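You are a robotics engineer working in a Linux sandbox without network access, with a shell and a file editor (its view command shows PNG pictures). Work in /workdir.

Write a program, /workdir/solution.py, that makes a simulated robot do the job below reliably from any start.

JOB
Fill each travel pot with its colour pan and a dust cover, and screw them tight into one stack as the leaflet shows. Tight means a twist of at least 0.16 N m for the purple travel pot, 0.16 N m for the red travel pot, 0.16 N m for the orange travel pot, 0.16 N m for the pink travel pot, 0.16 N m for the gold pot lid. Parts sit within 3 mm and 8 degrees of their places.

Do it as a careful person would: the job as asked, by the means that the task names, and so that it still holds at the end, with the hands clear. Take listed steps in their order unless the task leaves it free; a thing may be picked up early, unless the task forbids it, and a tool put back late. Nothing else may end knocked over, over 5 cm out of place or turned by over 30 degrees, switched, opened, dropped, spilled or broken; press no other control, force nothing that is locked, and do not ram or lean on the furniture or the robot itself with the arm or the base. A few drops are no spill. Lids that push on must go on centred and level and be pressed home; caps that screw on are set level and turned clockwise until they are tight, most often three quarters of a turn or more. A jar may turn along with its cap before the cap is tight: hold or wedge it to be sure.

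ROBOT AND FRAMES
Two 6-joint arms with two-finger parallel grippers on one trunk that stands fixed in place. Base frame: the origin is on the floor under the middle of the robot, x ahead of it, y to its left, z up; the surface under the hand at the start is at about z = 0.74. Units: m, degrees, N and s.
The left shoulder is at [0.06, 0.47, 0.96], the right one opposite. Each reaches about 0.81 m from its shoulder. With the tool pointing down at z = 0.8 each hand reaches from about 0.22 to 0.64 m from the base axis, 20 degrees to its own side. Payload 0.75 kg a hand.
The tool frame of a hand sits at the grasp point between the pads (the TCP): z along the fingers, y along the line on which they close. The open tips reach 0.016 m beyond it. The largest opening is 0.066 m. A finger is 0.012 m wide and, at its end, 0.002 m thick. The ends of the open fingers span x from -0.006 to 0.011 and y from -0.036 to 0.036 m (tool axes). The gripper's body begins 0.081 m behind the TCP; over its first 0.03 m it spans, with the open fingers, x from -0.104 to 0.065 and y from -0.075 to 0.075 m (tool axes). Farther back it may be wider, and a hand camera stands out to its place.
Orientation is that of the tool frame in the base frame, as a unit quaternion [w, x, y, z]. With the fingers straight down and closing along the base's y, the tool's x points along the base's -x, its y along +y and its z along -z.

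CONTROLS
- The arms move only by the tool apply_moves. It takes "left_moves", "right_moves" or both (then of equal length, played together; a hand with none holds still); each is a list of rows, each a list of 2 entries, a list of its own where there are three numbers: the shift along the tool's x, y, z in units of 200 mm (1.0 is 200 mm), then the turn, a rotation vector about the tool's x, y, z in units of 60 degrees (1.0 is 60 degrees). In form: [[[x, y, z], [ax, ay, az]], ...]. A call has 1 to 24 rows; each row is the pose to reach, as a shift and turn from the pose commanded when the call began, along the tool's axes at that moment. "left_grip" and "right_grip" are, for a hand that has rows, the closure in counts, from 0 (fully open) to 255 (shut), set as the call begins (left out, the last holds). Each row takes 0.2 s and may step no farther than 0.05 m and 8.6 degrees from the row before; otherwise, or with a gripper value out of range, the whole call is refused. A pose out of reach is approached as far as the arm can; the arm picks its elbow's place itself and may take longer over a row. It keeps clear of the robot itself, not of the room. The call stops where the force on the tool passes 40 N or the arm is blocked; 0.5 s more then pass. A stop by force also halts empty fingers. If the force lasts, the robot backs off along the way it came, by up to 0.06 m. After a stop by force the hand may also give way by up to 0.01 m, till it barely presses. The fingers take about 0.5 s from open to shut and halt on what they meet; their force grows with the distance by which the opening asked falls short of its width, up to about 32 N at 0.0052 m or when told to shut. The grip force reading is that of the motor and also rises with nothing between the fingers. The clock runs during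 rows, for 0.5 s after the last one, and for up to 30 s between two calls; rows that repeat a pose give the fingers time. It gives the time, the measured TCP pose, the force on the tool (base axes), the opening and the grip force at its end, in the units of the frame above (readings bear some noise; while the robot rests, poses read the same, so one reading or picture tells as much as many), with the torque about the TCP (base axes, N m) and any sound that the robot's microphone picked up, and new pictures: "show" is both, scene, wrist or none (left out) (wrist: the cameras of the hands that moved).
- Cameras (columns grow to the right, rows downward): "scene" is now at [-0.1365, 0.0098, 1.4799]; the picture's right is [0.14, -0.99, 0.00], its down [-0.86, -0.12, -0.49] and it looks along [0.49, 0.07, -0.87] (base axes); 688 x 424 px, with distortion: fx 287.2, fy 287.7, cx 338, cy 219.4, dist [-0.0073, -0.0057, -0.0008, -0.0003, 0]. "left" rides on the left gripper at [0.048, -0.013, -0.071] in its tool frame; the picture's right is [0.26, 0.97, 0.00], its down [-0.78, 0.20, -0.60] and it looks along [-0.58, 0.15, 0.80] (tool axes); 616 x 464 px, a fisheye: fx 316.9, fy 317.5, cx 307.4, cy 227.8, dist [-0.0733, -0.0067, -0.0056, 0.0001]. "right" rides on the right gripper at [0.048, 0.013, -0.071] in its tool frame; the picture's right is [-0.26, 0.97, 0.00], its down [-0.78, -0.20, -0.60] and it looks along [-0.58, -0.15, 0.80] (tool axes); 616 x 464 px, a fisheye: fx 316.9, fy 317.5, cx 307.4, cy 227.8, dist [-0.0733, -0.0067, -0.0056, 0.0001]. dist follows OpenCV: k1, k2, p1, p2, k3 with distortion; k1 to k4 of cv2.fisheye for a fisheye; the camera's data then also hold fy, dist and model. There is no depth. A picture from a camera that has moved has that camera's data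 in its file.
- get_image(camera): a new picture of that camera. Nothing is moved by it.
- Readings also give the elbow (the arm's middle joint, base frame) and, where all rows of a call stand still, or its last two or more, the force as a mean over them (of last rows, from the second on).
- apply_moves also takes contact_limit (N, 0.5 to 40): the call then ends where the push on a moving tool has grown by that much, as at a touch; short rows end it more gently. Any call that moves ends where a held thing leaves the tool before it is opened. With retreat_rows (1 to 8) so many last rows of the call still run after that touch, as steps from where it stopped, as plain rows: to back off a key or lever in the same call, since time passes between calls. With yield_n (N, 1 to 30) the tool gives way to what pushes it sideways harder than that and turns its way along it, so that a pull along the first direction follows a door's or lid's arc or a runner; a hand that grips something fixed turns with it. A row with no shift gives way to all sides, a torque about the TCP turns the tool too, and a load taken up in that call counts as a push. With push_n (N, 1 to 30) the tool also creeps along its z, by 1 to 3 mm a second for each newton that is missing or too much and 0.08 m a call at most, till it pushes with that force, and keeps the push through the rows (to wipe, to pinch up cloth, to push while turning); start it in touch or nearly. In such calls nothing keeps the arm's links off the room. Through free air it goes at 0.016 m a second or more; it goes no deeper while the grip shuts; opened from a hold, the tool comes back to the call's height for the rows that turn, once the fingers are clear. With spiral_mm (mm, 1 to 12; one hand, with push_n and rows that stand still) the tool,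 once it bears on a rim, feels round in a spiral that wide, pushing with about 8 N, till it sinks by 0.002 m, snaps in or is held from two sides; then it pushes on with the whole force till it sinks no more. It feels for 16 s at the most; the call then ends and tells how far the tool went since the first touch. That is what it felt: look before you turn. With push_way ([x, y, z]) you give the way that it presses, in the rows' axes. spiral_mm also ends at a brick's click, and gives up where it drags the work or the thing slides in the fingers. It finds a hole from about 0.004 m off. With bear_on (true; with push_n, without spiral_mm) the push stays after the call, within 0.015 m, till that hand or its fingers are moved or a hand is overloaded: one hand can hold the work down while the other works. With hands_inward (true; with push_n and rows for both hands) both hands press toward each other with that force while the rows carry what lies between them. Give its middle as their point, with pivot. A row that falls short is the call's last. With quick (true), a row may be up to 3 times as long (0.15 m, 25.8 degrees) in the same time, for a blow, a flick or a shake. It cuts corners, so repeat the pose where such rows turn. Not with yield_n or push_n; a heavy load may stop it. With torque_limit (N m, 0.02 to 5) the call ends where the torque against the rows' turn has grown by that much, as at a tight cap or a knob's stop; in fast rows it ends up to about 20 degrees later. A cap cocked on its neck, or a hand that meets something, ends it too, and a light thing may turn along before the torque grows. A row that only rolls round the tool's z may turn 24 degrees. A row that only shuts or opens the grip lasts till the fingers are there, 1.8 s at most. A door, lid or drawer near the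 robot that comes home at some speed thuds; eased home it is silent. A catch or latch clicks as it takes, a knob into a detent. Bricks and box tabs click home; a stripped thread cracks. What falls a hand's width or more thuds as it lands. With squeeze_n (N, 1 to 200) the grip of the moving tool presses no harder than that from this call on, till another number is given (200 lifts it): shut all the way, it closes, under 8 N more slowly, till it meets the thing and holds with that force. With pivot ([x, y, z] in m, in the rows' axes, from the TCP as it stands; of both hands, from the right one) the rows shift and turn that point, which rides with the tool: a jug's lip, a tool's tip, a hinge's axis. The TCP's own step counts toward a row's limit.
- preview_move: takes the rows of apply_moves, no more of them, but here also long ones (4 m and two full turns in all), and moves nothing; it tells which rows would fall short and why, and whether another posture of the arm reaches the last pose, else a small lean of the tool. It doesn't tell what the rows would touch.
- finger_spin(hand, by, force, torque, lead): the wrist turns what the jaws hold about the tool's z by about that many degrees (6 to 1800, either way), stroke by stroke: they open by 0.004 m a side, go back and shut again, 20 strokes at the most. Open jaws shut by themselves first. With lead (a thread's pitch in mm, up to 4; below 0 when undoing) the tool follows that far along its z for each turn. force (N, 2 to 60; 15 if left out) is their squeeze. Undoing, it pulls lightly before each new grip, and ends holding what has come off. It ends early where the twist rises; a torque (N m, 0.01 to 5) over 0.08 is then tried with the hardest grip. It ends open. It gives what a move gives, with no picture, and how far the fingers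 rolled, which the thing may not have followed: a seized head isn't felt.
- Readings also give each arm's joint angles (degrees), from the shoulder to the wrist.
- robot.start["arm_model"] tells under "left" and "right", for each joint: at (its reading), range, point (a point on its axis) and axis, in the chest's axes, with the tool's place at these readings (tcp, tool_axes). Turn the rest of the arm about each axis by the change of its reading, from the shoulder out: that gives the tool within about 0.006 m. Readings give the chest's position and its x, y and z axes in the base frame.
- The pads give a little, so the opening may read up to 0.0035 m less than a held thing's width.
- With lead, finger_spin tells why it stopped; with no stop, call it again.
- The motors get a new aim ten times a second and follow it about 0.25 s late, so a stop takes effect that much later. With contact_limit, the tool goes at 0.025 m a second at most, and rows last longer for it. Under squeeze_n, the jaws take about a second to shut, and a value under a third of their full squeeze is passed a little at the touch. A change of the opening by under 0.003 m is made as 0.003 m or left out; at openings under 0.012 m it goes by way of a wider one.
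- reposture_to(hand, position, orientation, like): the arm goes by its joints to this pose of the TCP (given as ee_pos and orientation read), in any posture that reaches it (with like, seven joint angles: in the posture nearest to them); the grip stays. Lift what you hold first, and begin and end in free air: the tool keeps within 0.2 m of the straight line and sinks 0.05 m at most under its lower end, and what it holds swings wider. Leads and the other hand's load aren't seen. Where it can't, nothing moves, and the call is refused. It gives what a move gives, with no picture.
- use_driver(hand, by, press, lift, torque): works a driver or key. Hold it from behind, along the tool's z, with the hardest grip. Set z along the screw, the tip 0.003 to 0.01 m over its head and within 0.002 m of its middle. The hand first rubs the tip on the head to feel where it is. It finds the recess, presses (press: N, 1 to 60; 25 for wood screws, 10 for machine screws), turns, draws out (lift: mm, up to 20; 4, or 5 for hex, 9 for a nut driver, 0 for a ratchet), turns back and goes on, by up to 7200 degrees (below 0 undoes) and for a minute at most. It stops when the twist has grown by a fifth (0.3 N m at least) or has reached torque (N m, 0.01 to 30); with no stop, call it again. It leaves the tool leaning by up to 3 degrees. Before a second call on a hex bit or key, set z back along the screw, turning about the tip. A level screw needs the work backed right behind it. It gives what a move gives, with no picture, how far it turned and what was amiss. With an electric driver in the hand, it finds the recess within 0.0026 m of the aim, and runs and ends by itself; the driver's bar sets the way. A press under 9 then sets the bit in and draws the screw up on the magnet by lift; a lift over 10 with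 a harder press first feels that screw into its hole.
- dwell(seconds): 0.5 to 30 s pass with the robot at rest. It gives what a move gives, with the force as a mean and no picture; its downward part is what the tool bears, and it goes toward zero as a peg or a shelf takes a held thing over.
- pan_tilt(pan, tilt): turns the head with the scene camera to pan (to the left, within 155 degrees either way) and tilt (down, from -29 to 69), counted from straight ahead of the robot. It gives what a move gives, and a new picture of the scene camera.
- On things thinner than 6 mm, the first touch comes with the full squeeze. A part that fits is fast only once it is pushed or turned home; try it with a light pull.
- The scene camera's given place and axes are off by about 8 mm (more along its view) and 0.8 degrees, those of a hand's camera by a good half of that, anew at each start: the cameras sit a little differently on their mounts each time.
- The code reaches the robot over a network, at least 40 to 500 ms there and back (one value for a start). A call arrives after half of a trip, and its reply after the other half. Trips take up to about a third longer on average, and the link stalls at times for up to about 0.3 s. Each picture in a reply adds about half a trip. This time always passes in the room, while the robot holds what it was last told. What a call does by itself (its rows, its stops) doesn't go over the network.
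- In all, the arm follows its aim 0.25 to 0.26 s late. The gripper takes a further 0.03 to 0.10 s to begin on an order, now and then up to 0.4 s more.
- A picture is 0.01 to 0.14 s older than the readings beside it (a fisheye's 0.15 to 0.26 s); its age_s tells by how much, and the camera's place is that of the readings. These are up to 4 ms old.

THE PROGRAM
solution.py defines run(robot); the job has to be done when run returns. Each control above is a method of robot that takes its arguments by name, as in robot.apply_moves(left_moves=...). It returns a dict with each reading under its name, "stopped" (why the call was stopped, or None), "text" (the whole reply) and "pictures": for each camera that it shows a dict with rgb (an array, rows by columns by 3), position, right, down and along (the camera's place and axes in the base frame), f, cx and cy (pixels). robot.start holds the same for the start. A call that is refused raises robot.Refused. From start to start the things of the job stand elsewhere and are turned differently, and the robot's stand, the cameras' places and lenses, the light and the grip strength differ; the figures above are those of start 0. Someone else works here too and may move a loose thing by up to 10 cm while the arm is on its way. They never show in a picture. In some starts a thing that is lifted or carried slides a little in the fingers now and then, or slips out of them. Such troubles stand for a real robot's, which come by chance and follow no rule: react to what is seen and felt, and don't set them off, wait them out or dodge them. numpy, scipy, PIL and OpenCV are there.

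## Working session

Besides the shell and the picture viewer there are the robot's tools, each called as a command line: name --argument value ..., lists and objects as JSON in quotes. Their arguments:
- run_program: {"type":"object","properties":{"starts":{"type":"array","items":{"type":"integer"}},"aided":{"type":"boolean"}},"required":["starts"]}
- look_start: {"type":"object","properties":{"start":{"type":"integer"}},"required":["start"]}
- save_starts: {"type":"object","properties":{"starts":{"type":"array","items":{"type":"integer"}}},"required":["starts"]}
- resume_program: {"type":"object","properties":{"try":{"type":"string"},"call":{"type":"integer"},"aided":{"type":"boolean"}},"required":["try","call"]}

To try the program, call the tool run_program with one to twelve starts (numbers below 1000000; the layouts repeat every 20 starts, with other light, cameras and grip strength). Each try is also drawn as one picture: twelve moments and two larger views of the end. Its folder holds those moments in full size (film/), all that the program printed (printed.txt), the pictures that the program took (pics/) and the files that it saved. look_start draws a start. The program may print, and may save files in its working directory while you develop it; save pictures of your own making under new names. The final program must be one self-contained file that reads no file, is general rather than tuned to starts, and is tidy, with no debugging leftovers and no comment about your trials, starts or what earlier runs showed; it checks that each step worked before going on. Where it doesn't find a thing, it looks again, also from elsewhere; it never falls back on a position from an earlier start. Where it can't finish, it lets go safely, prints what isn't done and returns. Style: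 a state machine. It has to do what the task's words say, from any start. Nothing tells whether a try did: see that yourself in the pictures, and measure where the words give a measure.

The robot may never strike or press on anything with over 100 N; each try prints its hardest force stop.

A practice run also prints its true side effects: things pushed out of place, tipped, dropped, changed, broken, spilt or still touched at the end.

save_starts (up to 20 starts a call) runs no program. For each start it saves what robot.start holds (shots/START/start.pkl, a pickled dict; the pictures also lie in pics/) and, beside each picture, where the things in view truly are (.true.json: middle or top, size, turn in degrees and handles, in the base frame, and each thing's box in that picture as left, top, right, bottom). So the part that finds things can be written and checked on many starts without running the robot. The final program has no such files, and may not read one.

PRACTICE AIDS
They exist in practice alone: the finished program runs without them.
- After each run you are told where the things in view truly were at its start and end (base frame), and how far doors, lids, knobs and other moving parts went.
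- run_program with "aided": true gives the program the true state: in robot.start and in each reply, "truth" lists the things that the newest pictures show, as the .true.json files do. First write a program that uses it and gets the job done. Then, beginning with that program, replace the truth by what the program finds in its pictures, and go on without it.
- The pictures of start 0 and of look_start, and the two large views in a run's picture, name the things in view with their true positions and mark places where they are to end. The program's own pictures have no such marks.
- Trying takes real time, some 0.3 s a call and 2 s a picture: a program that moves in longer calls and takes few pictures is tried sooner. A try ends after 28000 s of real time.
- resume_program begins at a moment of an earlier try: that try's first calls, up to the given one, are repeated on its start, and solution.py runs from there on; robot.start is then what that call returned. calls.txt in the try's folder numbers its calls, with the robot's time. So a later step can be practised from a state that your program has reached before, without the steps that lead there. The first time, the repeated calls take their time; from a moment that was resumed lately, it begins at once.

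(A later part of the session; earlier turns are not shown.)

```bash
cd /workdir && cat src/d_job.py
```

```text
BASE = "black pot"
STEPS = [name for colour in ("purple", "red", "orange", "pink") for name in (colour + " pot", colour + " pan", "cover")] + ["lid"]
SHAPES = [POT, PAN, COVER] * 4 + [LID]
PITCH, THREAD = 25.25 * MM, 4.0 * MM
SEATS = {PAN: 10.5 * MM, COVER: 21.0 * MM}
STROKE = 150.0
SWINGS = np.arange(-STROKE, STROKE + 1, 15)
PATIENCE = 50
# Aims for a landing on the neck, outward and sideways; the soft arm drifts outward where it bears on something.
LANDINGS = MM * np.array([[-0.6, 0, 0], [-0.6, 0.7, 0], [-0.6, -0.7, 0]])
# Stances of the left hand; the right one takes their mirror images.
PARK = np.array([0.25, 0.4, 1.02, 0, 0])
LOOKOUTS = np.array([[0.33, 0.22, 0.95, 43, 0], [0.45, 0.24, 0.95, 30, 0], [0.57, 0.2, 0.94, 25, 15], [0.47, 0.02, 0.93, -20, 22],
                     [0.34, 0.03, 0.91, 100, 0]])
MORE_LOOKOUTS = np.array([[0.42, 0.33, 0.93, 140, 0], [0.4, 0.1, 0.91, -70, 0], [0.28, 0.1, 0.91, 30, 0], [0.5, 0.35, 0.94, -30, 0]])


def mirrored(hand, stance):
    return stance * [1, hand.side, 1, hand.side, 1]


def pots_on(steps):
    """How many pots are screwed on after so many steps; the lid counts as one."""
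    return (steps + 2) // 3


def final_tilts(shape):
    """The tilts of the grip by which a part may go onto the stack."""
    return TILTS[:3] if shape in SEATS else TILTS[:1]


class Job:
    """The state machine. Each state does one step, checks it and returns the next state."""

    def __init__(self, robot):
        self.robot = robot
        self.hands = [Hand(robot, "left"), Hand(robot, "right")]
        self.parked = dict.fromkeys(self.hands, False)
        self.bench = self.site = self.builder = self.holder = self.holder_way = self.stack = self.top = None
        self.done = self.troubles = self.landings = 0
        self.caught, self.states = False, [0] * (len(STEPS) + 1)

    def run(self):
        state = self.survey
        while state and self.states[self.done] < PATIENCE + 5:
            self.states[self.done] += 1
            try:
                if self.states[self.done] == PATIENCE:
                    raise Trouble("too many tries")
                state = state()
            except (Trouble, self.robot.Refused) as trouble:
                print("Trouble after %d of %d steps: %s" % (self.done, len(STEPS), trouble))
                self.troubles += 1
                state = self.recover
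        print("Not done: " + ", ".join(STEPS[self.done:]) if self.done < len(STEPS) else "The stack is filled and tight.")

    # Moves

    def park(self, hand):
        if not self.parked[hand]:
            if self.bench and hand.stance()[4] < 60:
                hand.go(*self.bench.route(hand, mirrored(hand, PARK), self.bench.parts), speed=0.25)
            else:
                hand.swing_to(mirrored(hand, PARK))
            self.parked[hand] = True

    def travel(self, hand, goal, **options):
        self.park(self.hands[hand is self.hands[0]])
        self.parked[hand] = False
        way = self.bench.route(hand, goal, self.bench.others(hand.load and hand.load.part)) if self.bench else [goal]
        hand.go(*way, speed=0.15 if hand.load else 0.25, **options)

    def close(self, hand, width):
        hand.grip(0)
        if not hand.holds(width):
            raise Trouble("no proper hold")

    def take(self, hand, part, foot, swing, tilt):
        """Comes down on a part and grips it."""
        stance = gripping(hand, part.shape, foot, swing, tilt)
        for _ in range(3):
            hand.go(stance, width=part.shape.opening)
            hand.settle(stance, 0.0008, 0.001, 3)
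            self.close(hand, part.shape.width)
            if abs(hand.stance()[2] - stance[2]) < 0.0025:
                break
        hand.load = Load(hand, part, foot)
        hand.load.foot[1] = 0

    def let_go(self, hand, gap=0.016, rise=HOVER):
        hand.grip(hand.width + gap)
        hand.load = None
        hand.go(hand.drawn_in(hand.stance() + rise * RISE))

    def pick(self, hand, part, stance):
        self.travel(hand, stance + HOVER * RISE, width=OPEN, picture=True)
        foot = self.find_part(View(hand), part).place
        part.place = np.r_[foot[:2], TABLE]
        self.take(hand, part, (foot + part.place) / 2, *stance[3:])
        hand.go(hand.stance() + 0.025 * RISE)

    def put(self, hand, spot, swing):
        load = hand.load
        tilt = np.clip(load.tilt(), -15, 45)
        self.travel(hand, hand.bringing(load.foot, spot, swing, tilt) + 0.025 * RISE, picture=True)
        seen = self.find_load(View(hand))
        stance = hand.bringing(load.foot, spot + 0.004 * UP * (not seen), swing, load.tilt())
        if not hand.can_take(stance):
            stance = hand.bringing(load.foot, spot + load.part.shape.radius * np.sin(abs(load.tilt() - tilt) * DEG) * UP, swing, tilt)
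        hand.go(stance)
        if hand.stance()[2] > stance[2] + 0.001:
            hand.go(stance - 0.0005 * RISE, free=False)
        load.part.place = spot
        self.let_go(hand)

    def carry(self, part, plan):
        if not plan:
            raise Trouble("no way to move the " + part.name)
        hand, stance, spot, swing = plan
        self.pick(hand, part, stance)
        self.put(hand, spot, swing)

    def stage(self, part, later):
        """Brings a part to where the builder can take it for the stack, or else nearer to there."""
        bench, builder = self.bench, self.builder
        spots, costs = bench.free_spots(part, self.site)
        strain = builder.strain(gripping(builder, part.shape, spots, 0, final_tilts(part.shape)[-1] / 2))
        costs += np.minimum(strain, 3 + 10 * apart(spots, builder.shoulder)) + 100 * (apart(spots, part.place) < 0.02)
        others = bench.others(part) + later

        def further(spot):
            cost = bench.best_grasp([builder], part.shape, spot, others, final_tilts(part.shape))[0]
            return cost if cost < 3 else 5 + bench.best_grasp([builder], part.shape, spot, others)[0]

        self.carry(part, bench.plan_move(self.hands, part, spots, costs, further))

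    def look_at_stack(self, swings):
        """Takes the builder to where it sees the top of the stack beside what it holds."""
        hand = self.builder
        tip = hand.load.foot[2] if hand.load else 0.022
        stances = hand.bringing(np.array([0.03, 0, tip + 0.022]), self.stack.place + self.stack.height * UP, swings, 0)
        room = self.bench.room(hand, stances, OPEN, self.bench.others(self.stack, hand.load and hand.load.part))
        costs = abs(swings - hand.stance()[3]) / 90 + 100 * ~hand.reaches(stances) + 100 * np.maximum(0.015 - room, 0)
        self.travel(hand, hand.drawn_in(stances[costs.argmin()]), picture=True, **({} if hand.load else {"width": OPEN}))
        return View(hand), swings[costs.argmin()]

    def come_over_mouth(self, swings, shift=(0, 0, 0)):
        """Brings the load level over the stack's mouth. Gives that stance."""
        hand, load = self.builder, self.builder.load
        view, swing = self.look_at_stack(swings)
        if not self.find_load(view) or abs(load.tilt()) > final_tilts(load.part.shape)[-1] + 10:
            raise Trouble("the %s has slid in the fingers" % load.part.name)
        view.hide(load)
        if not self.find_top(view, pots_on(self.done)):
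            raise Trouble("the stack is not where it was")
        aim = self.top + rot(hand.bearing(self.top) * UP) @ shift + (POT.height + 0.003) * UP
        stance = hand.bringing(load.foot, aim, swing, load.tilt())
        hand.go(stance + 0.012 * RISE, stance, speed=0.1)
        hand.settle(stance, 0.0007, 0.0015)
        return stance

    def withdraw(self):
        """The holder lets go and leaves along the way it came."""
        holder, way = self.holder, self.holder_way
        holder.grip(OPEN)
        holder.go(*way[min(np.linalg.norm(way - holder.stance(), axis=1).argmin() + 1, len(way) - 1):])
        self.holder_way = None

    def nudge(self):
        """Moves a part that may lie askew on the stack to the middle, from two sides."""
        hand = self.builder
        for swing in (0, 90):
            stance = np.r_[self.stack.place + (self.stack.shape.height + 0.018) * UP, swing, 0]
            self.travel(hand, stance + HOVER * RISE, width=OPEN)
            hand.go(stance)
            hand.settle(stance, 0.001, 0.001, 3)
            hand.grip(SHAPES[self.done].width + 0.001)
            self.let_go(hand, OPEN)

    def retake(self, foot, swing):
        """Grips the part of this step where it lies on the stack."""
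        hand, part = self.builder, Part(STEPS[self.done], SHAPES[self.done], self.stack.place)
        self.travel(hand, gripping(hand, part.shape, foot, swing, 0) + 0.035 * RISE)
        self.take(hand, part, foot, swing, 0)

    def lower_stack(self, loose=0.0):
        hand = self.builder
        stance = hand.bringing(hand.load.foot, self.top + (PITCH + loose) * UP, hand.stance()[3], hand.load.tilt())
        if hand.stance()[2] > stance[2] + 0.005:
            hand.go(stance, free=False)

    def straighten(self):
        """Grips the pot or lid on the neck afresh, if it may lie askew in the fingers. Tells whether it sits level."""
        hand, load = self.builder, self.builder.load
        if load.part.shape is POT and not load.tilt() and abs(load.foot[0]) < 0.002:
            return True
        hand.press(0)
        hand.grip(OPEN)
        self.take(hand, load.part, self.top + (PITCH + THREAD) * UP, hand.stance()[3], 0)
        hand.grip(0, picture=True)
        return self.find_load(View(hand)) and abs(hand.load.tilt()) < 4.5

    def on_neck(self, hand):
        """Whether the hand holds a pot or the lid that it has set on the stack."""
        part = hand.load and hand.load.part
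        return part and hand.holds(part.shape.width) and part not in self.bench.parts and part.shape not in SEATS

    def note_thread(self, caught):
        pots = pots_on(self.done + caught)
        self.caught, self.stack.shape = caught, pot(below=pots * PITCH / MM) if pots else BALM
        self.stack.height = self.stack.shape.height

    def free(self, hand):
        """Puts down what a hand still holds and takes it up into free air."""
        load = hand.load
        if load and hand.width > load.part.shape.width - 0.005 and load.part in self.bench.parts:
            hand.go(hand.drawn_in(hand.stance() + 0.02 * RISE), free=False)
            hand.swing_to(hand.stance())
            self.put(hand, *self.bench.rest_for(hand, self.site))
            return
        if load:
            self.bench.parts = self.bench.others(load.part)
        self.let_go(hand, 0.008 if hand.width < 0.04 else 0.016, 0.035)
        hand.swing_to(hand.stance())

    # Looks

    def find_part(self, view, part):
        fit = view.locate(part.shape, part.place, 0.008, 0.0012)
        if not fit or fit.support < (0.48 if part.shape is LID else 0.55):
            raise Trouble("the %s is not where it was" % part.name)
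        if part is not self.stack and view.name_of(part.shape, fit.place) not in (part.name, None):
            raise Trouble("another part lies in the place of the " + part.name)
        return fit

    def find_load(self, view):
        """Measures how the load lies in the fingers; a pitch has to earn its place by a clearly better fit."""
        hand, fits = view.hand, []
        load, (position, turn) = hand.load, hand.pose()
        if load.part.shape is not COVER:
            view.mask[:] = 1
        for pitch in (0, 7, -7, 14, -14, 22, -22):
            axis = turn @ rot([0, pitch * DEG, 0]) @ load.axis
            span = 0.008 if pitch else 0.004
            foot = view.search(load.part.shape, position + turn @ load.foot, lattice(span, turn[:, 0], span, turn[:, 2]), axis)
            fit = view.fit(load.part.shape, foot, axis, (0.0015,) * 3, 0.03)
            if fit and fit.support > 0.55:
                fits.append((fit.support - abs(pitch) / 80, fit))
        view.mask_fingers()
        if fits:
            fit = max(fits, key=lambda option: option[0])[1]
            load.foot, load.axis = turn.T @ (fit.place - position), turn.T @ fit.axis
            return fit

    def find_top(self, view, pots, loose=0.0):
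        """Finds the top pot of the stack, or its lid, if it stands level at the height it should."""
        foot = self.stack.place + (pots * PITCH + loose / 2) * UP
        fit = view.locate(LID if pots == pots_on(len(STEPS)) else SHOULDER, foot, 0.012, 0.003)
        if fit and fit.support > 0.65 and abs(fit.place[2] - foot[2]) < 0.005 + loose / 2:
            self.top, self.stack.place = np.r_[fit.place[:2], (fit.place[2] + foot[2]) / 2], np.r_[fit.place[:2], TABLE]
            return fit

    def find_filling(self, view):
        """Finds the pan or cover of this step, if it lies flat in the top pot."""
        shape = SHAPES[self.done]
        view.keep_within(self.top + circle(0.0185, POT.height, 40))
        seat = self.top + SEATS[shape] * UP
        fit = view.locate(shape, seat, 0.002, 0.003)
        if fit and fit.support > 0.6 and abs(fit.place[2] - seat[2]) < 0.005 and view.name_of(shape, fit.place) == STEPS[self.done]:
            return fit

    def find_stray(self, view):
        """Finds the pan or cover of this step, if it lies flat on the top pot's rim."""
        shape, rim = SHAPES[self.done], self.stack.place + self.stack.shape.height * UP
        fit = view.locate(shape, rim, 0.024, 0.003)
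        if (fit and fit.support > 0.75 and apart(fit.place, rim) > 0.003 and abs(fit.place[2] - rim[2]) < 0.004
                and view.name_of(shape, fit.place) == STEPS[self.done]):
            return fit

    def find_stack(self, views):
        """Finds a stack that has been moved, with or without the pot of this step."""
        stack, shifts = self.stack, lattice(0.12, np.eye(3)[0], 0.12, np.eye(3)[1], 0.002)
        for caught in (True, False) if SHAPES[self.done] is POT else (False,):
            self.note_thread(caught)
            name = ([BASE] + STEPS[::3])[pots_on(self.done + caught)]
            fits = [view.locate(stack.shape, view.search(stack.shape, stack.place, shifts), 0.003, 0.003) for view in views]
            fits = [fit for fit in fits if fit and fit.support > 0.6 and abs(fit.place[2] - TABLE) < 0.006
                    and fit.view.name_of(stack.shape, fit.place) == name]
            if fits:
                stack.place = np.r_[max(group(fits, 0.008), key=len)[0].place[:2], TABLE]
                return True
        return False

    def tour(self, lookouts):
        """Pictures from the lookouts, which are turned a little otherwise after each trouble."""
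        views = []
        for hand in self.hands:
            for stance in mirrored(hand, lookouts - [0, 0, 0, 25 * abs(np.sin(self.troubles)), 0]):
                stance[2] = max(stance[2], TABLE + self.stack.height + 0.05 if self.stack else 0)
                self.travel(hand, hand.drawn_in(stance), width=OPEN, picture=True)
                views.append(View(hand))
        return views

    def take_stock(self, groups):
        """The parts still needed, by the best groups of sightings, and the names of those not seen."""
        parts, wanted = [], STEPS[self.done + self.caught:] + [BASE] * (not self.stack)
        for members in sorted(groups, key=lambda members: -sum(fit.support for fit in members)):
            place = np.r_[np.median([fit.place[:2] for fit in members], axis=0), TABLE]
            if members[0].name in wanted and all(apart(place, part.place) > 0.03 for part in parts):
                wanted.remove(members[0].name)
                parts.append(Part(members[0].name, members[0].shape, place))
        return parts, wanted

    # States

    def survey(self):
        """Finds all parts, and from them how the arms and cameras truly stand."""
        views = [] if self.troubles else [View(hand) for hand in self.hands]
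        for hand in self.hands:
            self.park(hand)
        for lookouts in (LOOKOUTS, MORE_LOOKOUTS):
            views += self.tour(lookouts)
            for hand in self.hands:
                fit_mount(hand, [view for view in views if view.hand is hand])
            rough = [fit for view in views for fit in view.detect((POT, BALM, PAN), 0.012)]
            calibrate(self.hands, group(rough, 0.15), (100, 50, 25, 12, 6, 3, 3))
            for _ in range(2):
                calibrate(self.hands, group([fit for view in views for fit in view.detect(height_spread=0.003)], 0.008), (6, 3, 3, 3))
            parts, missing = self.take_stock(group([fit for view in views for fit in view.detect()], 0.008))
            if not missing:
                self.bench = Bench(views, parts)
                return self.choose_site
        raise Trouble("not found: " + ", ".join(missing))

    def choose_site(self):
        """Chooses where the stack is built, which hand builds it and which one holds it."""
        bench, base = self.bench, self.bench.named(BASE)[0]
        spots, options = np.vstack([bench.spots, base.place]), []
        crowd = sum(0.3 * np.clip((0.125 - apart(spots, part.place)) / 0.05, 0, 1)
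                    + (apart(spots, part.place) < (0.068 if part.name == STEPS[self.done] else 0.095)) for part in bench.others(base))
        for builder, holder in (self.hands, self.hands[::-1]):
            far = sum(not builder.reaches(gripping(builder, part.shape, part.place, 0, 0) + HOVER * RISE) for part in bench.parts)
            out, across = apart(spots, builder.shoulder), apart(spots, holder.shoulder)
            costs = crowd + 0.8 * far + 0.5 * (apart(spots, base.place) > 0) + 4 * out + 2 * abs(across - 0.6)
            usable = (out < 0.55) & (across > 0.49) & (across < 0.73) & (spots[:, 0] > 0.3)
            options += [(costs[k], spots[k], builder, holder) for k in np.flatnonzero(usable)]
        for _, spot, builder, holder in sorted(options, key=lambda option: option[0]):
            sweep = gripping(builder, POT, spot + PITCH * UP, SWINGS, 0)
            if bench.room(builder, sweep, OPEN, []).min() > 0.02 and all(
                    bench.hold_height(holder, spot + shift, []) < TABLE + 0.09 for shift in circle(0.012, 0, 4)):
                self.site, self.builder, self.holder = spot, builder, holder
                return self.clear_site
        raise Trouble("no place to build the stack")

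    def clear_site(self):
        """Moves off the parts that the growing stack would bar, and brings the balm pot to the site."""
        bench, base = self.bench, self.bench.named(BASE)[0]
        for part in bench.others(base):
            turn = max(step for step, name in enumerate(STEPS) if name == part.name)
            later = [Part(BASE, POT, self.site, POT.height + PITCH * pots_on(turn))]
            distance = apart(part.place, self.site)
            if distance < 0.064 or (distance < 0.2 and bench.best_grasp(self.hands, part.shape, part.place, bench.others(part, base) + later)[0] > 3.5):
                self.stage(part, later)
                return self.clear_site
        if apart(base.place, self.site) < 0.01:
            self.stack = base
            return self.fetch
        plan = bench.plan_move(self.hands, base, self.site[None], np.zeros(1))
        if plan:
            self.carry(base, plan)
        else:
            self.stage(base, [])
        return self.clear_site

    def fetch(self):
        """The builder takes the next part; one that is too far for a steep grip is brought nearer first."""
        if self.done == len(STEPS):
            return self.finish
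        if self.caught:
            return self.review
        parts = self.bench.named(STEPS[self.done])
        if not parts:
            return self.search
        options = [(*self.bench.best_grasp([self.builder], part.shape, part.place, self.bench.others(part), final_tilts(part.shape)), part)
                   for part in parts]
        cost, stance, part = min(options, key=lambda option: option[0] + 5 * apart(option[2].place, self.site))
        if cost > 3.5:
            self.stage(min(parts, key=lambda part: apart(part.place, self.builder.shoulder)), [])
            return self.fetch
        self.pick(self.builder, part, stance)
        return self.fill if part.shape in SEATS else self.set_on

    def fill(self):
        """Lowers a cover to its seat, or a pan as far as the fingers can follow, and lets it go."""
        hand = self.builder
        stance = self.come_over_mouth(SWINGS)
        self.bench.parts.remove(hand.load.part)
        if SHAPES[self.done] is PAN:
            stance[2] = self.top[2] + POT.height + 0.018
        else:
            stance[2] -= POT.height - SEATS[COVER]
        hand.go(stance)
        self.let_go(hand, 0.009, 0.023)
        return self.inspect

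    def set_on(self):
        """Sets a pot or the lid on the neck and presses it down. It must neither stay up on the rim nor sit cocked."""
        hand, shift = self.builder, LANDINGS[self.landings % len(LANDINGS)]
        seated = self.come_over_mouth(np.array([STROKE]), shift) - (0.003 + POT.height - PITCH - THREAD) * RISE
        self.bench.parts.remove(hand.load.part)
        self.landings += 1
        hand.go(seated, free=False)
        hand.press(0.007)
        return self.run_down if hand.stance()[2] < seated[2] + 0.0016 and self.straighten() else self.try_thread

    def run_down(self):
        """Starts the thread under a push, so that the stack does not turn along. The part has to sink."""
        hand = self.builder
        hand.press(0.007)
        height = hand.stance()[2]
        hand.roll(2 * STROKE)
        hand.press(0)
        self.note_thread(height - hand.stance()[2] > 0.0007)
        return self.hold if self.caught else self.try_thread

    def try_thread(self):
        """Lifts the pot or lid on the neck, and looks whether the stack comes along or stays behind."""
        hand = self.builder
        hand.go(hand.stance() + 0.012 * RISE, free=False)
        hand.swing_to(hand.stance())
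        self.stack.height = pots_on(self.done + 1) * PITCH + POT.height
        view, _ = self.look_at_stack(np.clip(hand.stance()[3:4], -STROKE, STROKE))
        view.hide(hand.load)
        self.note_thread(not self.find_top(view, pots_on(self.done)))
        if self.caught:
            self.lower_stack(THREAD)
            self.straighten()
            return self.hold
        self.bench.parts.append(hand.load.part)
        return self.set_on

    def hold(self):
        """The other hand takes hold of the pot below the joint; a low stack is lifted for that."""
        hand, holder = self.builder, self.holder
        seam = self.top[2] + PITCH
        height = self.bench.hold_height(holder, hand.load.place(), self.bench.others(self.stack), seam - 0.016)
        if height == np.inf:
            raise Trouble("no room to hold the stack")
        self.parked[holder], way = False, holder.way_out(holding(holder, hand.load.place(), height))
        holder.swing_to(way[-1])
        if height + 0.016 - seam > 0.002:
            hand.go(hand.stance() + (height + 0.016 - seam) * RISE, free=False)
        self.holder_way = way = holder.way_out(holding(holder, hand.load.place(), hand.load.place()[2] - 0.018))
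        holder.go(*way[-2::-1], width=OPEN)
        holder.settle(way[0], 0.0012, 0.0025, 3)
        self.close(holder, POT.width)
        return self.tighten

    def tighten(self):
        """Turns stroke by stroke until the wrist, which gives a degree for each 0.12 N m, stays far enough behind."""
        hand, strained = self.builder, 0
        for _ in range(4):
            hand.grip(OPEN)
            hand.roll(hand.stance()[3] - STROKE)
            self.close(hand, hand.load.part.shape.width)
            lag = 0
            while hand.stance()[3] > -STROKE:
                step = 20 if lag < 1.3 else 5
                lag = hand.roll(step)
                strained += step * (lag > 2.3)
                if lag > 3.3 or strained > 40:
                    hand.roll(-lag)
                    return self.set_down
            hand.roll(-max(lag, 0.5))
        raise Trouble("the joint does not get tight")

    def set_down(self):
        self.withdraw()
        self.lower_stack()
        self.let_go(self.builder, rise=0.035)
        return self.inspect

    def inspect(self):
        """Looks whether the part of this step is in its place."""
        shape, pots = SHAPES[self.done], pots_on(self.done + 1)
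        self.stack.height = pots * PITCH + (LID if shape is LID else POT).height
        view, _ = self.look_at_stack(SWINGS)
        if not self.find_top(view, pots) or (shape in SEATS and not self.find_filling(view)):
            raise Trouble("the %s is not in its place" % STEPS[self.done])
        self.done, self.caught, self.landings = self.done + 1, False, 0
        return self.fetch

    def recover(self):
        """Frees the hands and goes on from what is then seen, unless this step has taken too many tries."""
        patient = self.states[self.done] < PATIENCE and self.done < len(STEPS)
        if self.holder_way is not None:
            self.builder.grip(0)
            self.withdraw()
        if self.builder and self.on_neck(self.builder):
            self.lower_stack(THREAD)
            if patient:
                return self.try_thread
        for hand in self.hands:
            if not self.parked[hand] and hand.stance()[4] < 60:
                self.free(hand)
        if not patient:
            return self.finish
        return self.review if self.stack else self.search if self.bench else self.survey

    def review(self):
        """Looks whether the part of this step has got onto the stack, and takes it up if it is not yet in its place."""
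        hand, shape, pots = self.builder, SHAPES[self.done], pots_on(self.done + 1)
        self.stack.height = pots * PITCH + (LID if shape is LID else POT).height + 0.005
        view, swing = self.look_at_stack(SWINGS)
        neck = self.stack.place
        if shape not in SEATS and self.find_top(view, pots, THREAD):
            foot = self.top + THREAD / 2 * UP * (not self.caught)
            self.stack.place, self.top = neck, neck + pots_on(self.done) * PITCH * UP
            self.retake(foot, STROKE)
            return self.try_thread
        if self.find_top(view, pots_on(self.done)):
            self.note_thread(False)
        else:
            self.top = None
        if shape in SEATS and self.top is not None and self.find_filling(view):
            self.done += 1
        elif shape in SEATS and (stray := self.find_stray(View(hand))):
            self.retake(stray.place, swing)
            self.bench.parts.append(hand.load.part)
            hand.go(hand.stance() + 0.02 * RISE)
            return self.fill
        return self.search

    def search(self):
        """Finds the parts that are left anew, and the stack if it has been moved."""
        fits, before, lost = [], self.bench.others(self.stack), self.stack and self.top is None
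        for lookouts in (LOOKOUTS, MORE_LOOKOUTS):
            views = self.tour(lookouts)
            lost = lost and not self.find_stack(views)
            fits += [fit for view in views for fit in self.bench.sightings(view, self.stack)]
            parts, missing = self.take_stock(group(fits, 0.008))
            if not missing and not lost:
                break
        needed = STEPS[self.done] if self.stack else BASE
        parts += [old for old in before if old.name in missing and old.name != needed and all(apart(old.place, new.place) > 0.03 for new in parts)]
        self.bench.parts = parts + [self.stack] * bool(self.stack)
        if needed in missing and self.stack and not lost:
            self.nudge()
        if needed in missing or lost:
            raise Trouble("the %s is not found" % ("stack" if lost else needed))
        if not self.stack:
            return self.choose_site
        self.stack.height = self.stack.shape.height
        return self.fetch if apart(self.stack.place, self.site) < 0.02 else self.choose_site

    def finish(self):
        for hand in self.hands:
            self.park(hand)


def run(robot):
    Job(robot).run()
```

```bash
cd /workdir && cat dev/c1.py && echo ------- && cat dev/c2.py && echo ---- && cat dev/hook.py && echo ---- && cat dev/rl.py && echo ---- && cat dev/sel.py && echo ---- && cat dev/e1.py; ls runs
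```

```text
exec(open('dev/sel.py').read())
PTS={POT:[(20.5,31.3),(24.45,8),(24.45,16),(19.2,26),(19.2,19),(10,8),(23.3,24.6),(21.8,28)],PAN:[(14,10.5),(7,10.5),(17.6,10.5),(18,5)],COVER:[(15,1),(10,1),(3,10)],LID:[(21,13),(10,13),(25,6)],BALM:[(21.8,28),(23,24.6),(24.45,16),(7,29),(14,28)]}
rs=[r for p in('02[2-8]*',) for r in runs(p)]; a=int(sys.argv[1]); out=[]
for r in rs[a::2]:
    D=pickle.load(open(f'runs/{r}/log.pkl','rb'))['log']
    if not D[-1]['truth']: continue
    ks=[k for k,v in enumerate(D) if v['tag']=='survey'][:(40 if '202' in r else 12)]+[k for k,v in enumerate(D) if v['tag'] in('pick',)][:30]+[k for k,v in enumerate(D) if v['tag']=='inspect'][:13]; del D
    try:
      for v in select([r],set(ks)) if '202' not in r else [None]:
        if v is None: break
        eye=v.camera()[0]; items=[]
        for n,t,tilt in v.T:
            sh=shape_of(n)
            if tilt>5: continue
            if v.tag=='inspect':
                if not(sh in(PAN,COVER) and SHAPES[v.log['done']] is sh and apart(t,v.log['stack'])<0.01 and abs(t[2]-TABLE-pots_on(v.log['done'])*PITCH-SEATS[sh])<0.004): continue
                top=t-SEATS[sh]*UP; f=v.locate(SHOULDER,top,0.004,0.003)
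                if not f: continue
                v.keep_within(f.place+circle(0.0185,POT.height,40)); f=v.locate(sh,f.place+SEATS[sh]*UP,0.002,0.003)
            else:
                if t[2]>TABLE or apart(t,eye)>1.3*(eye[2]-TABLE-0.015) or v.shows(v.pixels(t+circle(sh.radius,sh.height,16))).mean()<0.5: continue
                if v.log['stack'] is not None and apart(t,v.log['stack'])<0.11: continue
                f=v.locate(sh,t,0.003)
            if not f or f.support<0.55 or apart(f.place,t)>0.005: continue
            S=[]
            for rad,h in PTS[sh]+[(sh.radius/MM+6,0)]:
                P=circle(rad*MM,h*MM,32); px=v.pixels(f.place+P); ok=sh.visible(P,eye-f.place)&v.shows(px)
                S.append(np.where(ok[:,None],sample(v.image,px),np.nan))
            items.append((n,np.float16(S),f.support,np.linalg.norm(t-eye)))
        if items: out.append(dict(id=v.id,tag=v.tag,small=np.uint8(v.image[::6,::6].round()),items=items))
    except Exception as e: print(r,repr(e))
pickle.dump(out,open(f'dev/col{a}.pkl','wb')); print(len(out),sum(len(o['items']) for o in out))
-------
exec(open('dev/off.py').read())
R=pickle.load(open('dev/col0.pkl','rb'))+pickle.load(open('dev/col1.pkl','rb'))
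def balance(im):
    red,green,blue=im.reshape(-1,3).T
    like=(blue>0.6*green)&(blue<0.88*green)&(red>np.minimum(1.05*green,250))&(red<1.42*green)
    wood=like&(green>0.6*np.percentile(green[like],90))
    plain=wood&(red<250)
    return np.median(green[wood])*np.array([np.median(red[plain]/green[plain]),1,np.median(blue[plain]/green[plain])]),wood.mean(),plain.sum()
for r in R: r['wood'],r['share'],_=balance(np.float32(r['small']))
if __name__=='__main__' and sys.argv[-1]=='stats':
    W=np.array([r['wood'] for r in R]); print('G',np.percentile(W[:,1],[0,1,50,99,100]),'R/G',np.percentile(W[:,0]/W[:,1],[0,1,50,99,100]),'B/G',np.percentile(W[:,2]/W[:,1],[0,1,50,99,100]),'share',np.percentile([r['share'] for r in R],[0,1,50]))
    from collections import defaultdict
    C=defaultdict(list)
    for r in R:
        for n,S,sup,d in r['items']:
            S=np.float32(S)
            for k in range(len(S)):
                ok=~np.isnan(S[k,:,0])
                if ok.sum()>=6:
                    m=np.median(S[k,ok],axis=0)
                    if m.max()<250 or 'cover' in n or 'lid' in n: C[(n+('*' if r['tag']=='inspect' else ''),k)].append(m*WOOD/r['wood'])
    for (n,k),m in sorted(C.items()):
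        if k==(len({k2 for n2,k2 in C if n2==n})-1) and n!='cover': continue
        if 'pot' in n and k in(1,6,7): continue
        m=np.float32(m); hsv=cv2.cvtColor(m[:,None]/255,cv2.COLOR_RGB2HSV)[:,0]; hsv[:,0]=(hsv[:,0]+120)%360-120
        q=[0.5,5,50,95,99.5]
        print(n,k,len(m),np.median(m,0).round(),'H',np.percentile(hsv[:,0],q).round(),'S',np.percentile(hsv[:,1],q),'V',np.percentile(hsv[:,2],q))
----


# ---- development hooks
import pickle as _pk, time as _t, traceback as _tb, functools as _ft
np.set_printoptions(precision=2,suppress=True,linewidth=220)
_T0=_t.time(); _LOG=[]; _J=[None]; _OUT=open('trace.txt','w'); _ST=['']
def _p(*a): print(*a,file=_OUT,flush=True)
def _short(n):
    if 'dust' in n: return 'cover'
    if 'gold' in n: return 'lid'
    if 'travel' in n or 'balm' in n or 'colour pan' in n: return n.split()[0]+' '+n.split()[-1]
_vi=View.__init__
def _view(self,hand):
    _vi(self,hand)
    if _LOG and _LOG[-1]['reply'] is hand.reply and _LOG[-1]['hand']==hand.name: return
    pic=dict(hand.reply['pictures'][hand.name]); j=_J[0]
    pic['rgb']=cv2.imencode('.png',pic['rgb'])[1]
    L=hand.load
    _LOG.append(dict(reply=hand.reply,hand=hand.name,q=hand.q.copy(),width=hand.width,pic=pic,truth=hand.reply.get('truth'),tag=_ST[0] if hand.reply is not hand.robot.start else 'start',error=hand.error.copy(),
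        load=L and (L.part.name,L.foot.copy(),L.axis.copy()),done=j and j.done,stack=j and j.stack and j.stack.place.copy(),parts=j and j.bench and [(p.name,p.place.copy()) for p in j.bench.parts]))
    s=''
    if j and j.stack is not None and hand.reply.get('truth'):
        T=[t for t in hand.reply['truth'] if _short(t['name']) and apart(np.array(t['centre']),j.stack.place)<0.03]
        s=' | '.join(f"{_short(t['name'])} {np.round(np.array(t['centre'])*1000).astype(int)} t{t['tilt']} y{t['yaw']:.0f}" for t in sorted(T,key=lambda t:t['centre'][2])[-3:])
    _p(f'   view {len(_LOG)-1} {hand.name}',s)
View.__init__=_view
_hr=Hand.read; _N=[0]
def _read(self,reply):
    _hr(self,reply)
    if hasattr(self,'aim'):
        _N[0]+=1
        ex=[l for l in reply['text'].split('\n') if l and not l.startswith(('left_','right_','clock','chest','head','taken','left joints','right joints'))]
        _p(f"  #{_N[0]} {reply['clock']} {self.name[0]} st {self.stance()*[1000,1000,1000,1,1]} w {self.width*1000:.1f} F {reply[self.name+'_wrist_force']} M {reply[self.name+'_moment']}",ex or '',reply['stopped'] or '')
Hand.read=_read
_hg=Hand.go
def _go(self,*st,**k):
    _hg(self,*st,**k); _p('     miss',(self.stance()-st[-1])*[1000,1000,1000,1,1],'lag',(self.aim-self.q-self.band(self.q)[0])/DEG)
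Hand.go=_go
def _wrap(name):
    f=getattr(Job,name)
    @_ft.wraps(f)
    def g(self,*a,**k):
        _J[0]=self; old=_ST[0]; _ST[0]=name
        d=' '.join(getattr(x,'name','') for x in a if hasattr(x,'name') and x.name)
        if name not in _QUIET: _p(name.upper(),self.done,d,'real %.0f'%(_t.time()-_T0))
        if name=='find_load': L=a[0].hand.load; was=L.foot.copy(),L.axis.copy()
        if name=='find_top': was=self.stack.place+a[1]*PITCH*UP
        if name=='find_part': was=a[1].place.copy()
        if name=='find_stray': was=self.stack.place+self.stack.shape.height*UP
        try: r=f(self,*a,**k)
        finally: _ST[0]=old
        if isinstance(r,Fit):
            h=r.view.hand; p,R=h.pose()
            if name=='find_load': _p('   held: support %.2f'%r.support,'foot',1000*h.load.foot,'d',1000*(h.load.foot-was[0]),'axis',h.load.axis[:2]/DEG,'was',was[1][:2]/DEG)
            elif name=='find_filling': _p('   filling: support %.2f'%r.support,1000*(r.place-self.top))
            else: _p('   %s: support %.2f'%(name,r.support),1000*r.place,'moved',1000*(r.place-was))
        elif name in _QUIET: _p('NOTE',name,'failed')
        if name=='search': _p('NOTE',[(p.name,(p.place[:2]*1000).astype(int).tolist()) for p in self.bench.parts])
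        if name=='choose_site': _p('site',self.site,self.builder.name)
        return r
    setattr(Job,name,g)
_QUIET=('find_load','find_top','find_part','find_filling','find_stray')
for _n in [n for n in vars(Job) if n[0]!='_' and n not in 'run park travel close let_go take lower_stack on_neck note_thread carry look_at_stack come_over_mouth tour take_stock withdraw'.split()]: _wrap(_n)
_hroll=Hand.roll
def _roll(self,a,*b,**k):
    r=_hroll(self,a,*b,**k); _p('     roll %.0f lag %.2f'%(a,r)); return r
Hand.roll=_roll
_ti=Trouble.__init__
def _tr(self,*a): _ti(self,*a); _tb.extract_stack()[-2][2] not in('solve','joints') and _p('TROUBLE',*a)
Trouble.__init__=_tr
_run=run
def run(robot):
    t=_t.time()
    try: _run(robot)
    except BaseException as e:
        _p(_tb.format_exc()); print('ERR',repr(e),_tb.extract_tb(e.__traceback__)[-1][1:3])
    print('done',_J[0].done,'calls',_N[0],'views',len(_LOG),'real %.0f'%(_t.time()-t))
    for v in _LOG: del v['reply']
    _pk.dump(dict(log=_LOG,start={k:v for k,v in robot.start.items() if k!='pictures'}),open('log.pkl','wb'))
----
exec(open('dev/off.py').read()); exec(open('src/d_job.py').read())
def rload(run,which=None):
    path=glob.glob(f'runs/{run}log.pkl' if run.endswith('/') else f'runs/{run}*/log.pkl')[0]
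    D=pickle.load(open(path,'rb')); r=Rb(); r.start=dict(D['start']); r.start['pictures']={v['hand']:v['pic'] for v in D['log'] if v['tag']=='start'}
    H={n:Hand(r,n) for n in('left','right')}; V={}
    last={v['hand']:v['error'] for v in D['log']}
    for n,h in H.items(): h.error=last[n].copy()
    for k,v in enumerate(D['log']):
        if which is not None and not (k in which if not callable(which) else which(k,v)): continue
        h=H[v['hand']]; h.q=v['q']; h.width=v['width']; pic=dict(v['pic']); pic['rgb']=cv2.imdecode(pic['rgb'],1); h.reply=dict(pictures={h.name:pic}); V[k]=View(h); V[k].log=v; V[k].tag=v['tag']; V[k].rgb=pic['rgb']
    return H,V
def overlay(v,fits,sc=1):
    im=cv2.cvtColor(v.rgb,cv2.COLOR_RGB2BGR)
    im=cv2.resize(im,None,fx=sc,fy=sc,interpolation=cv2.INTER_CUBIC)
    for f in fits:
        if f is None: continue
        T=upright(f.axis)
        P=f.shape.outline(T.T@(v.camera()[0]-f.place),int(30*sc))@T.T+f.place
        px=v.pixels(P); uv=(px+0.5)*sc-0.5
        for u,sh in zip(uv,v.shows(px)): cv2.circle(im,tuple(np.round(u*16).astype(int).tolist()),12,(0,255,0) if sh else (255,100,0),-1,cv2.LINE_AA,4)
        cv2.putText(im,'%s %.2f'%(f.name or '',f.support),tuple((uv.min(0)-[0,4]).astype(int).tolist()),0,0.45,(255,0,0),1,cv2.LINE_AA)
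    return im
if __name__=='__main__' and len(sys.argv)>3 and sys.argv[1]=='show':
    ks=list(map(int,sys.argv[3:])); H,V=rload(sys.argv[2],ks)
    sheet([overlay(V[k],V[k].detect()) for k in ks],min(3,len(ks)),'view/a.png',1,[f'{k} {V[k].tag}' for k in ks])
----
import sys,os
exec(open('dev/evl.py').read().split("import os\nRUNS")[0])
def runs(pat): return [os.path.basename(os.path.dirname(p)) for p in sorted(glob.glob(f'runs/{pat}/log.pkl'))]
def select(rs,which):
    for r in rs:
        cache='dev/off_%s.npy'%r
        if not os.path.exists(cache): np.save(cache,offset(rload(r+'/',lambda k,v:v['tag']=='survey')[1]))
        c=np.load(cache); H,V=rload(r+'/',which)
        for k,v in V.items():
            v.run,v.k=r,k; v.id=f'{r[1:3]}_{r[9:]}:{k}'
            v.T=[(n,p+np.r_[1,p[:2]]@c,t) for n,p,t in truths(v)]
            for t in v.T:
                if t[1][2]<TABLE+0.002: t[1][2]=TABLE
            v.hand.q,v.hand.width=v.q,v.width
            yield v
def tile(v,fits,at,size=300,span=0.04):
    d=np.linalg.norm(at-v.camera()[0]); Hh=int(317*span/d); sc=size/(2*Hh)
    c=np.round(v.pixels(at[None])[0]).astype(int)
    im=cv2.copyMakeBorder(cv2.cvtColor(v.rgb,cv2.COLOR_RGB2BGR),Hh+200,Hh+200,Hh+200,Hh+200,0)[c[1]+200:c[1]+200+2*Hh,c[0]+200:c[0]+200+2*Hh]
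    im=cv2.resize(im,(size,size),interpolation=cv2.INTER_CUBIC)
    for f,col in zip(fits,((0,255,0),(255,0,255),(255,255,0))):
        if f is None: continue
        T=upright(f.axis); px=v.pixels(f.shape.outline(T.T@(v.camera()[0]-f.place),48)@T.T+f.place)
        for u,sh in zip((px-c+Hh+0.5)*sc-0.5,v.shows(px)): cv2.circle(im,tuple(np.round(u*16).astype(int).tolist()),14,col if sh else (255,100,0),-1,cv2.LINE_AA,4)
    return im
def mk(v,shape,place,axis=UP): return Fit(v,shape,place,axis,0,np.eye(3))
----
exec(open('dev/sel.py').read())
from collections import Counter,defaultdict
seen=defaultdict(list); ims=[];names=[]; fp=[]; per=defaultdict(lambda:defaultdict(int))
want=sys.argv[2] if len(sys.argv)>2 else 'lid'
for r in runs(sys.argv[1]):
  D=pickle.load(open(f'runs/{r}/log.pkl','rb'))['log']; ks=[k for k,v in enumerate(D) if v['tag']=='survey']; 
  ks+=[k for k,v in enumerate(D) if v['tag']=='search'][:10]; ks+=[k for k,v in enumerate(D) if v['tag']=='search'][-28:-10]; del D
  for v in select([r],set(ks)):
    F=v.detect(); eye=v.camera()[0]
    for f in F:
        if not any(n==f.name and apart(t,f.place)<0.008 for n,t,_ in v.T): fp.append((v.id,f.name,f.place.round(3),round(f.support,2),[n for n,t,_ in v.T if apart(t,f.place)<0.04]))
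    for n,t,tilt in v.T:
        if t[2]>TABLE or tilt>5: continue
        sh=shape_of(n); 
        if v.shows(v.pixels(t+circle(sh.radius,sh.height,16))).mean()<0.9 or apart(t,eye)>1.1*(eye[2]-TABLE-0.015): continue
        if v.log['stack'] is not None and apart(t,v.log['stack'])<0.1: continue
        ok=any(n==f.name and apart(t,f.place)<0.008 for f in F); seen[n].append(ok)
        if not ok and want in n:
            f=v.locate(sh,t,0.004); s=f'{v.id} {f and round(f.support,2)} {f and v.name_of(sh,f.place)} w{int(v.on_wood(sh,t))}'
            ims.append(tile(v,[f],t+0.008*UP,214)); names.append(s)
for n,o in seen.items(): print(n,len(o),'%.2f'%np.mean(o))
print(len(fp)); [print(f) for f in fp[:30]]
if ims: sheet(ims[:42],7,'view/a.png',1,names[:42])
002_start1
003_start0
004_start0
004_start5
005_start1
006_start1
007_start1
008_start1
009_start1
009_start10
009_start11
009_start14
009_start15
009_start19
009_start2
009_start3
009_start4
009_start7
010_start1
011_start1
011_start2
011_start3
011_start4
012_start1
012_start2
013_start1
014_start1
015_start1
016_start1
017_start0
017_start1
017_start2
017_start3
017_start4
017_start5
017_start6
017_start7
017_start8
017_start9
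018_start1
019_start1
020_start1
020_start2
020_start6
020_start8
021_start1
022_start10
022_start14
022_start6
022_start8
023_start10
023_start11
023_start12
023_start13
023_start14
023_start15
023_start6
023_start8
024_start0
024_start1
024_start16
024_start17
024_start18
024_start19
024_start2
024_start3
024_start4
024_start5
024_start7
024_start9
025_start0
025_start16
025_start18
025_start3
026_start0
026_start16
026_start18
026_start3
027_start126
027_start128
027_start130
027_start131
027_start132
027_start133
027_start134
027_start135
028_start200
028_start201
028_start202
028_start203
028_start204
028_start205
028_start207
028_start209
028_start216
028_start217
028_start218
028_start219
```

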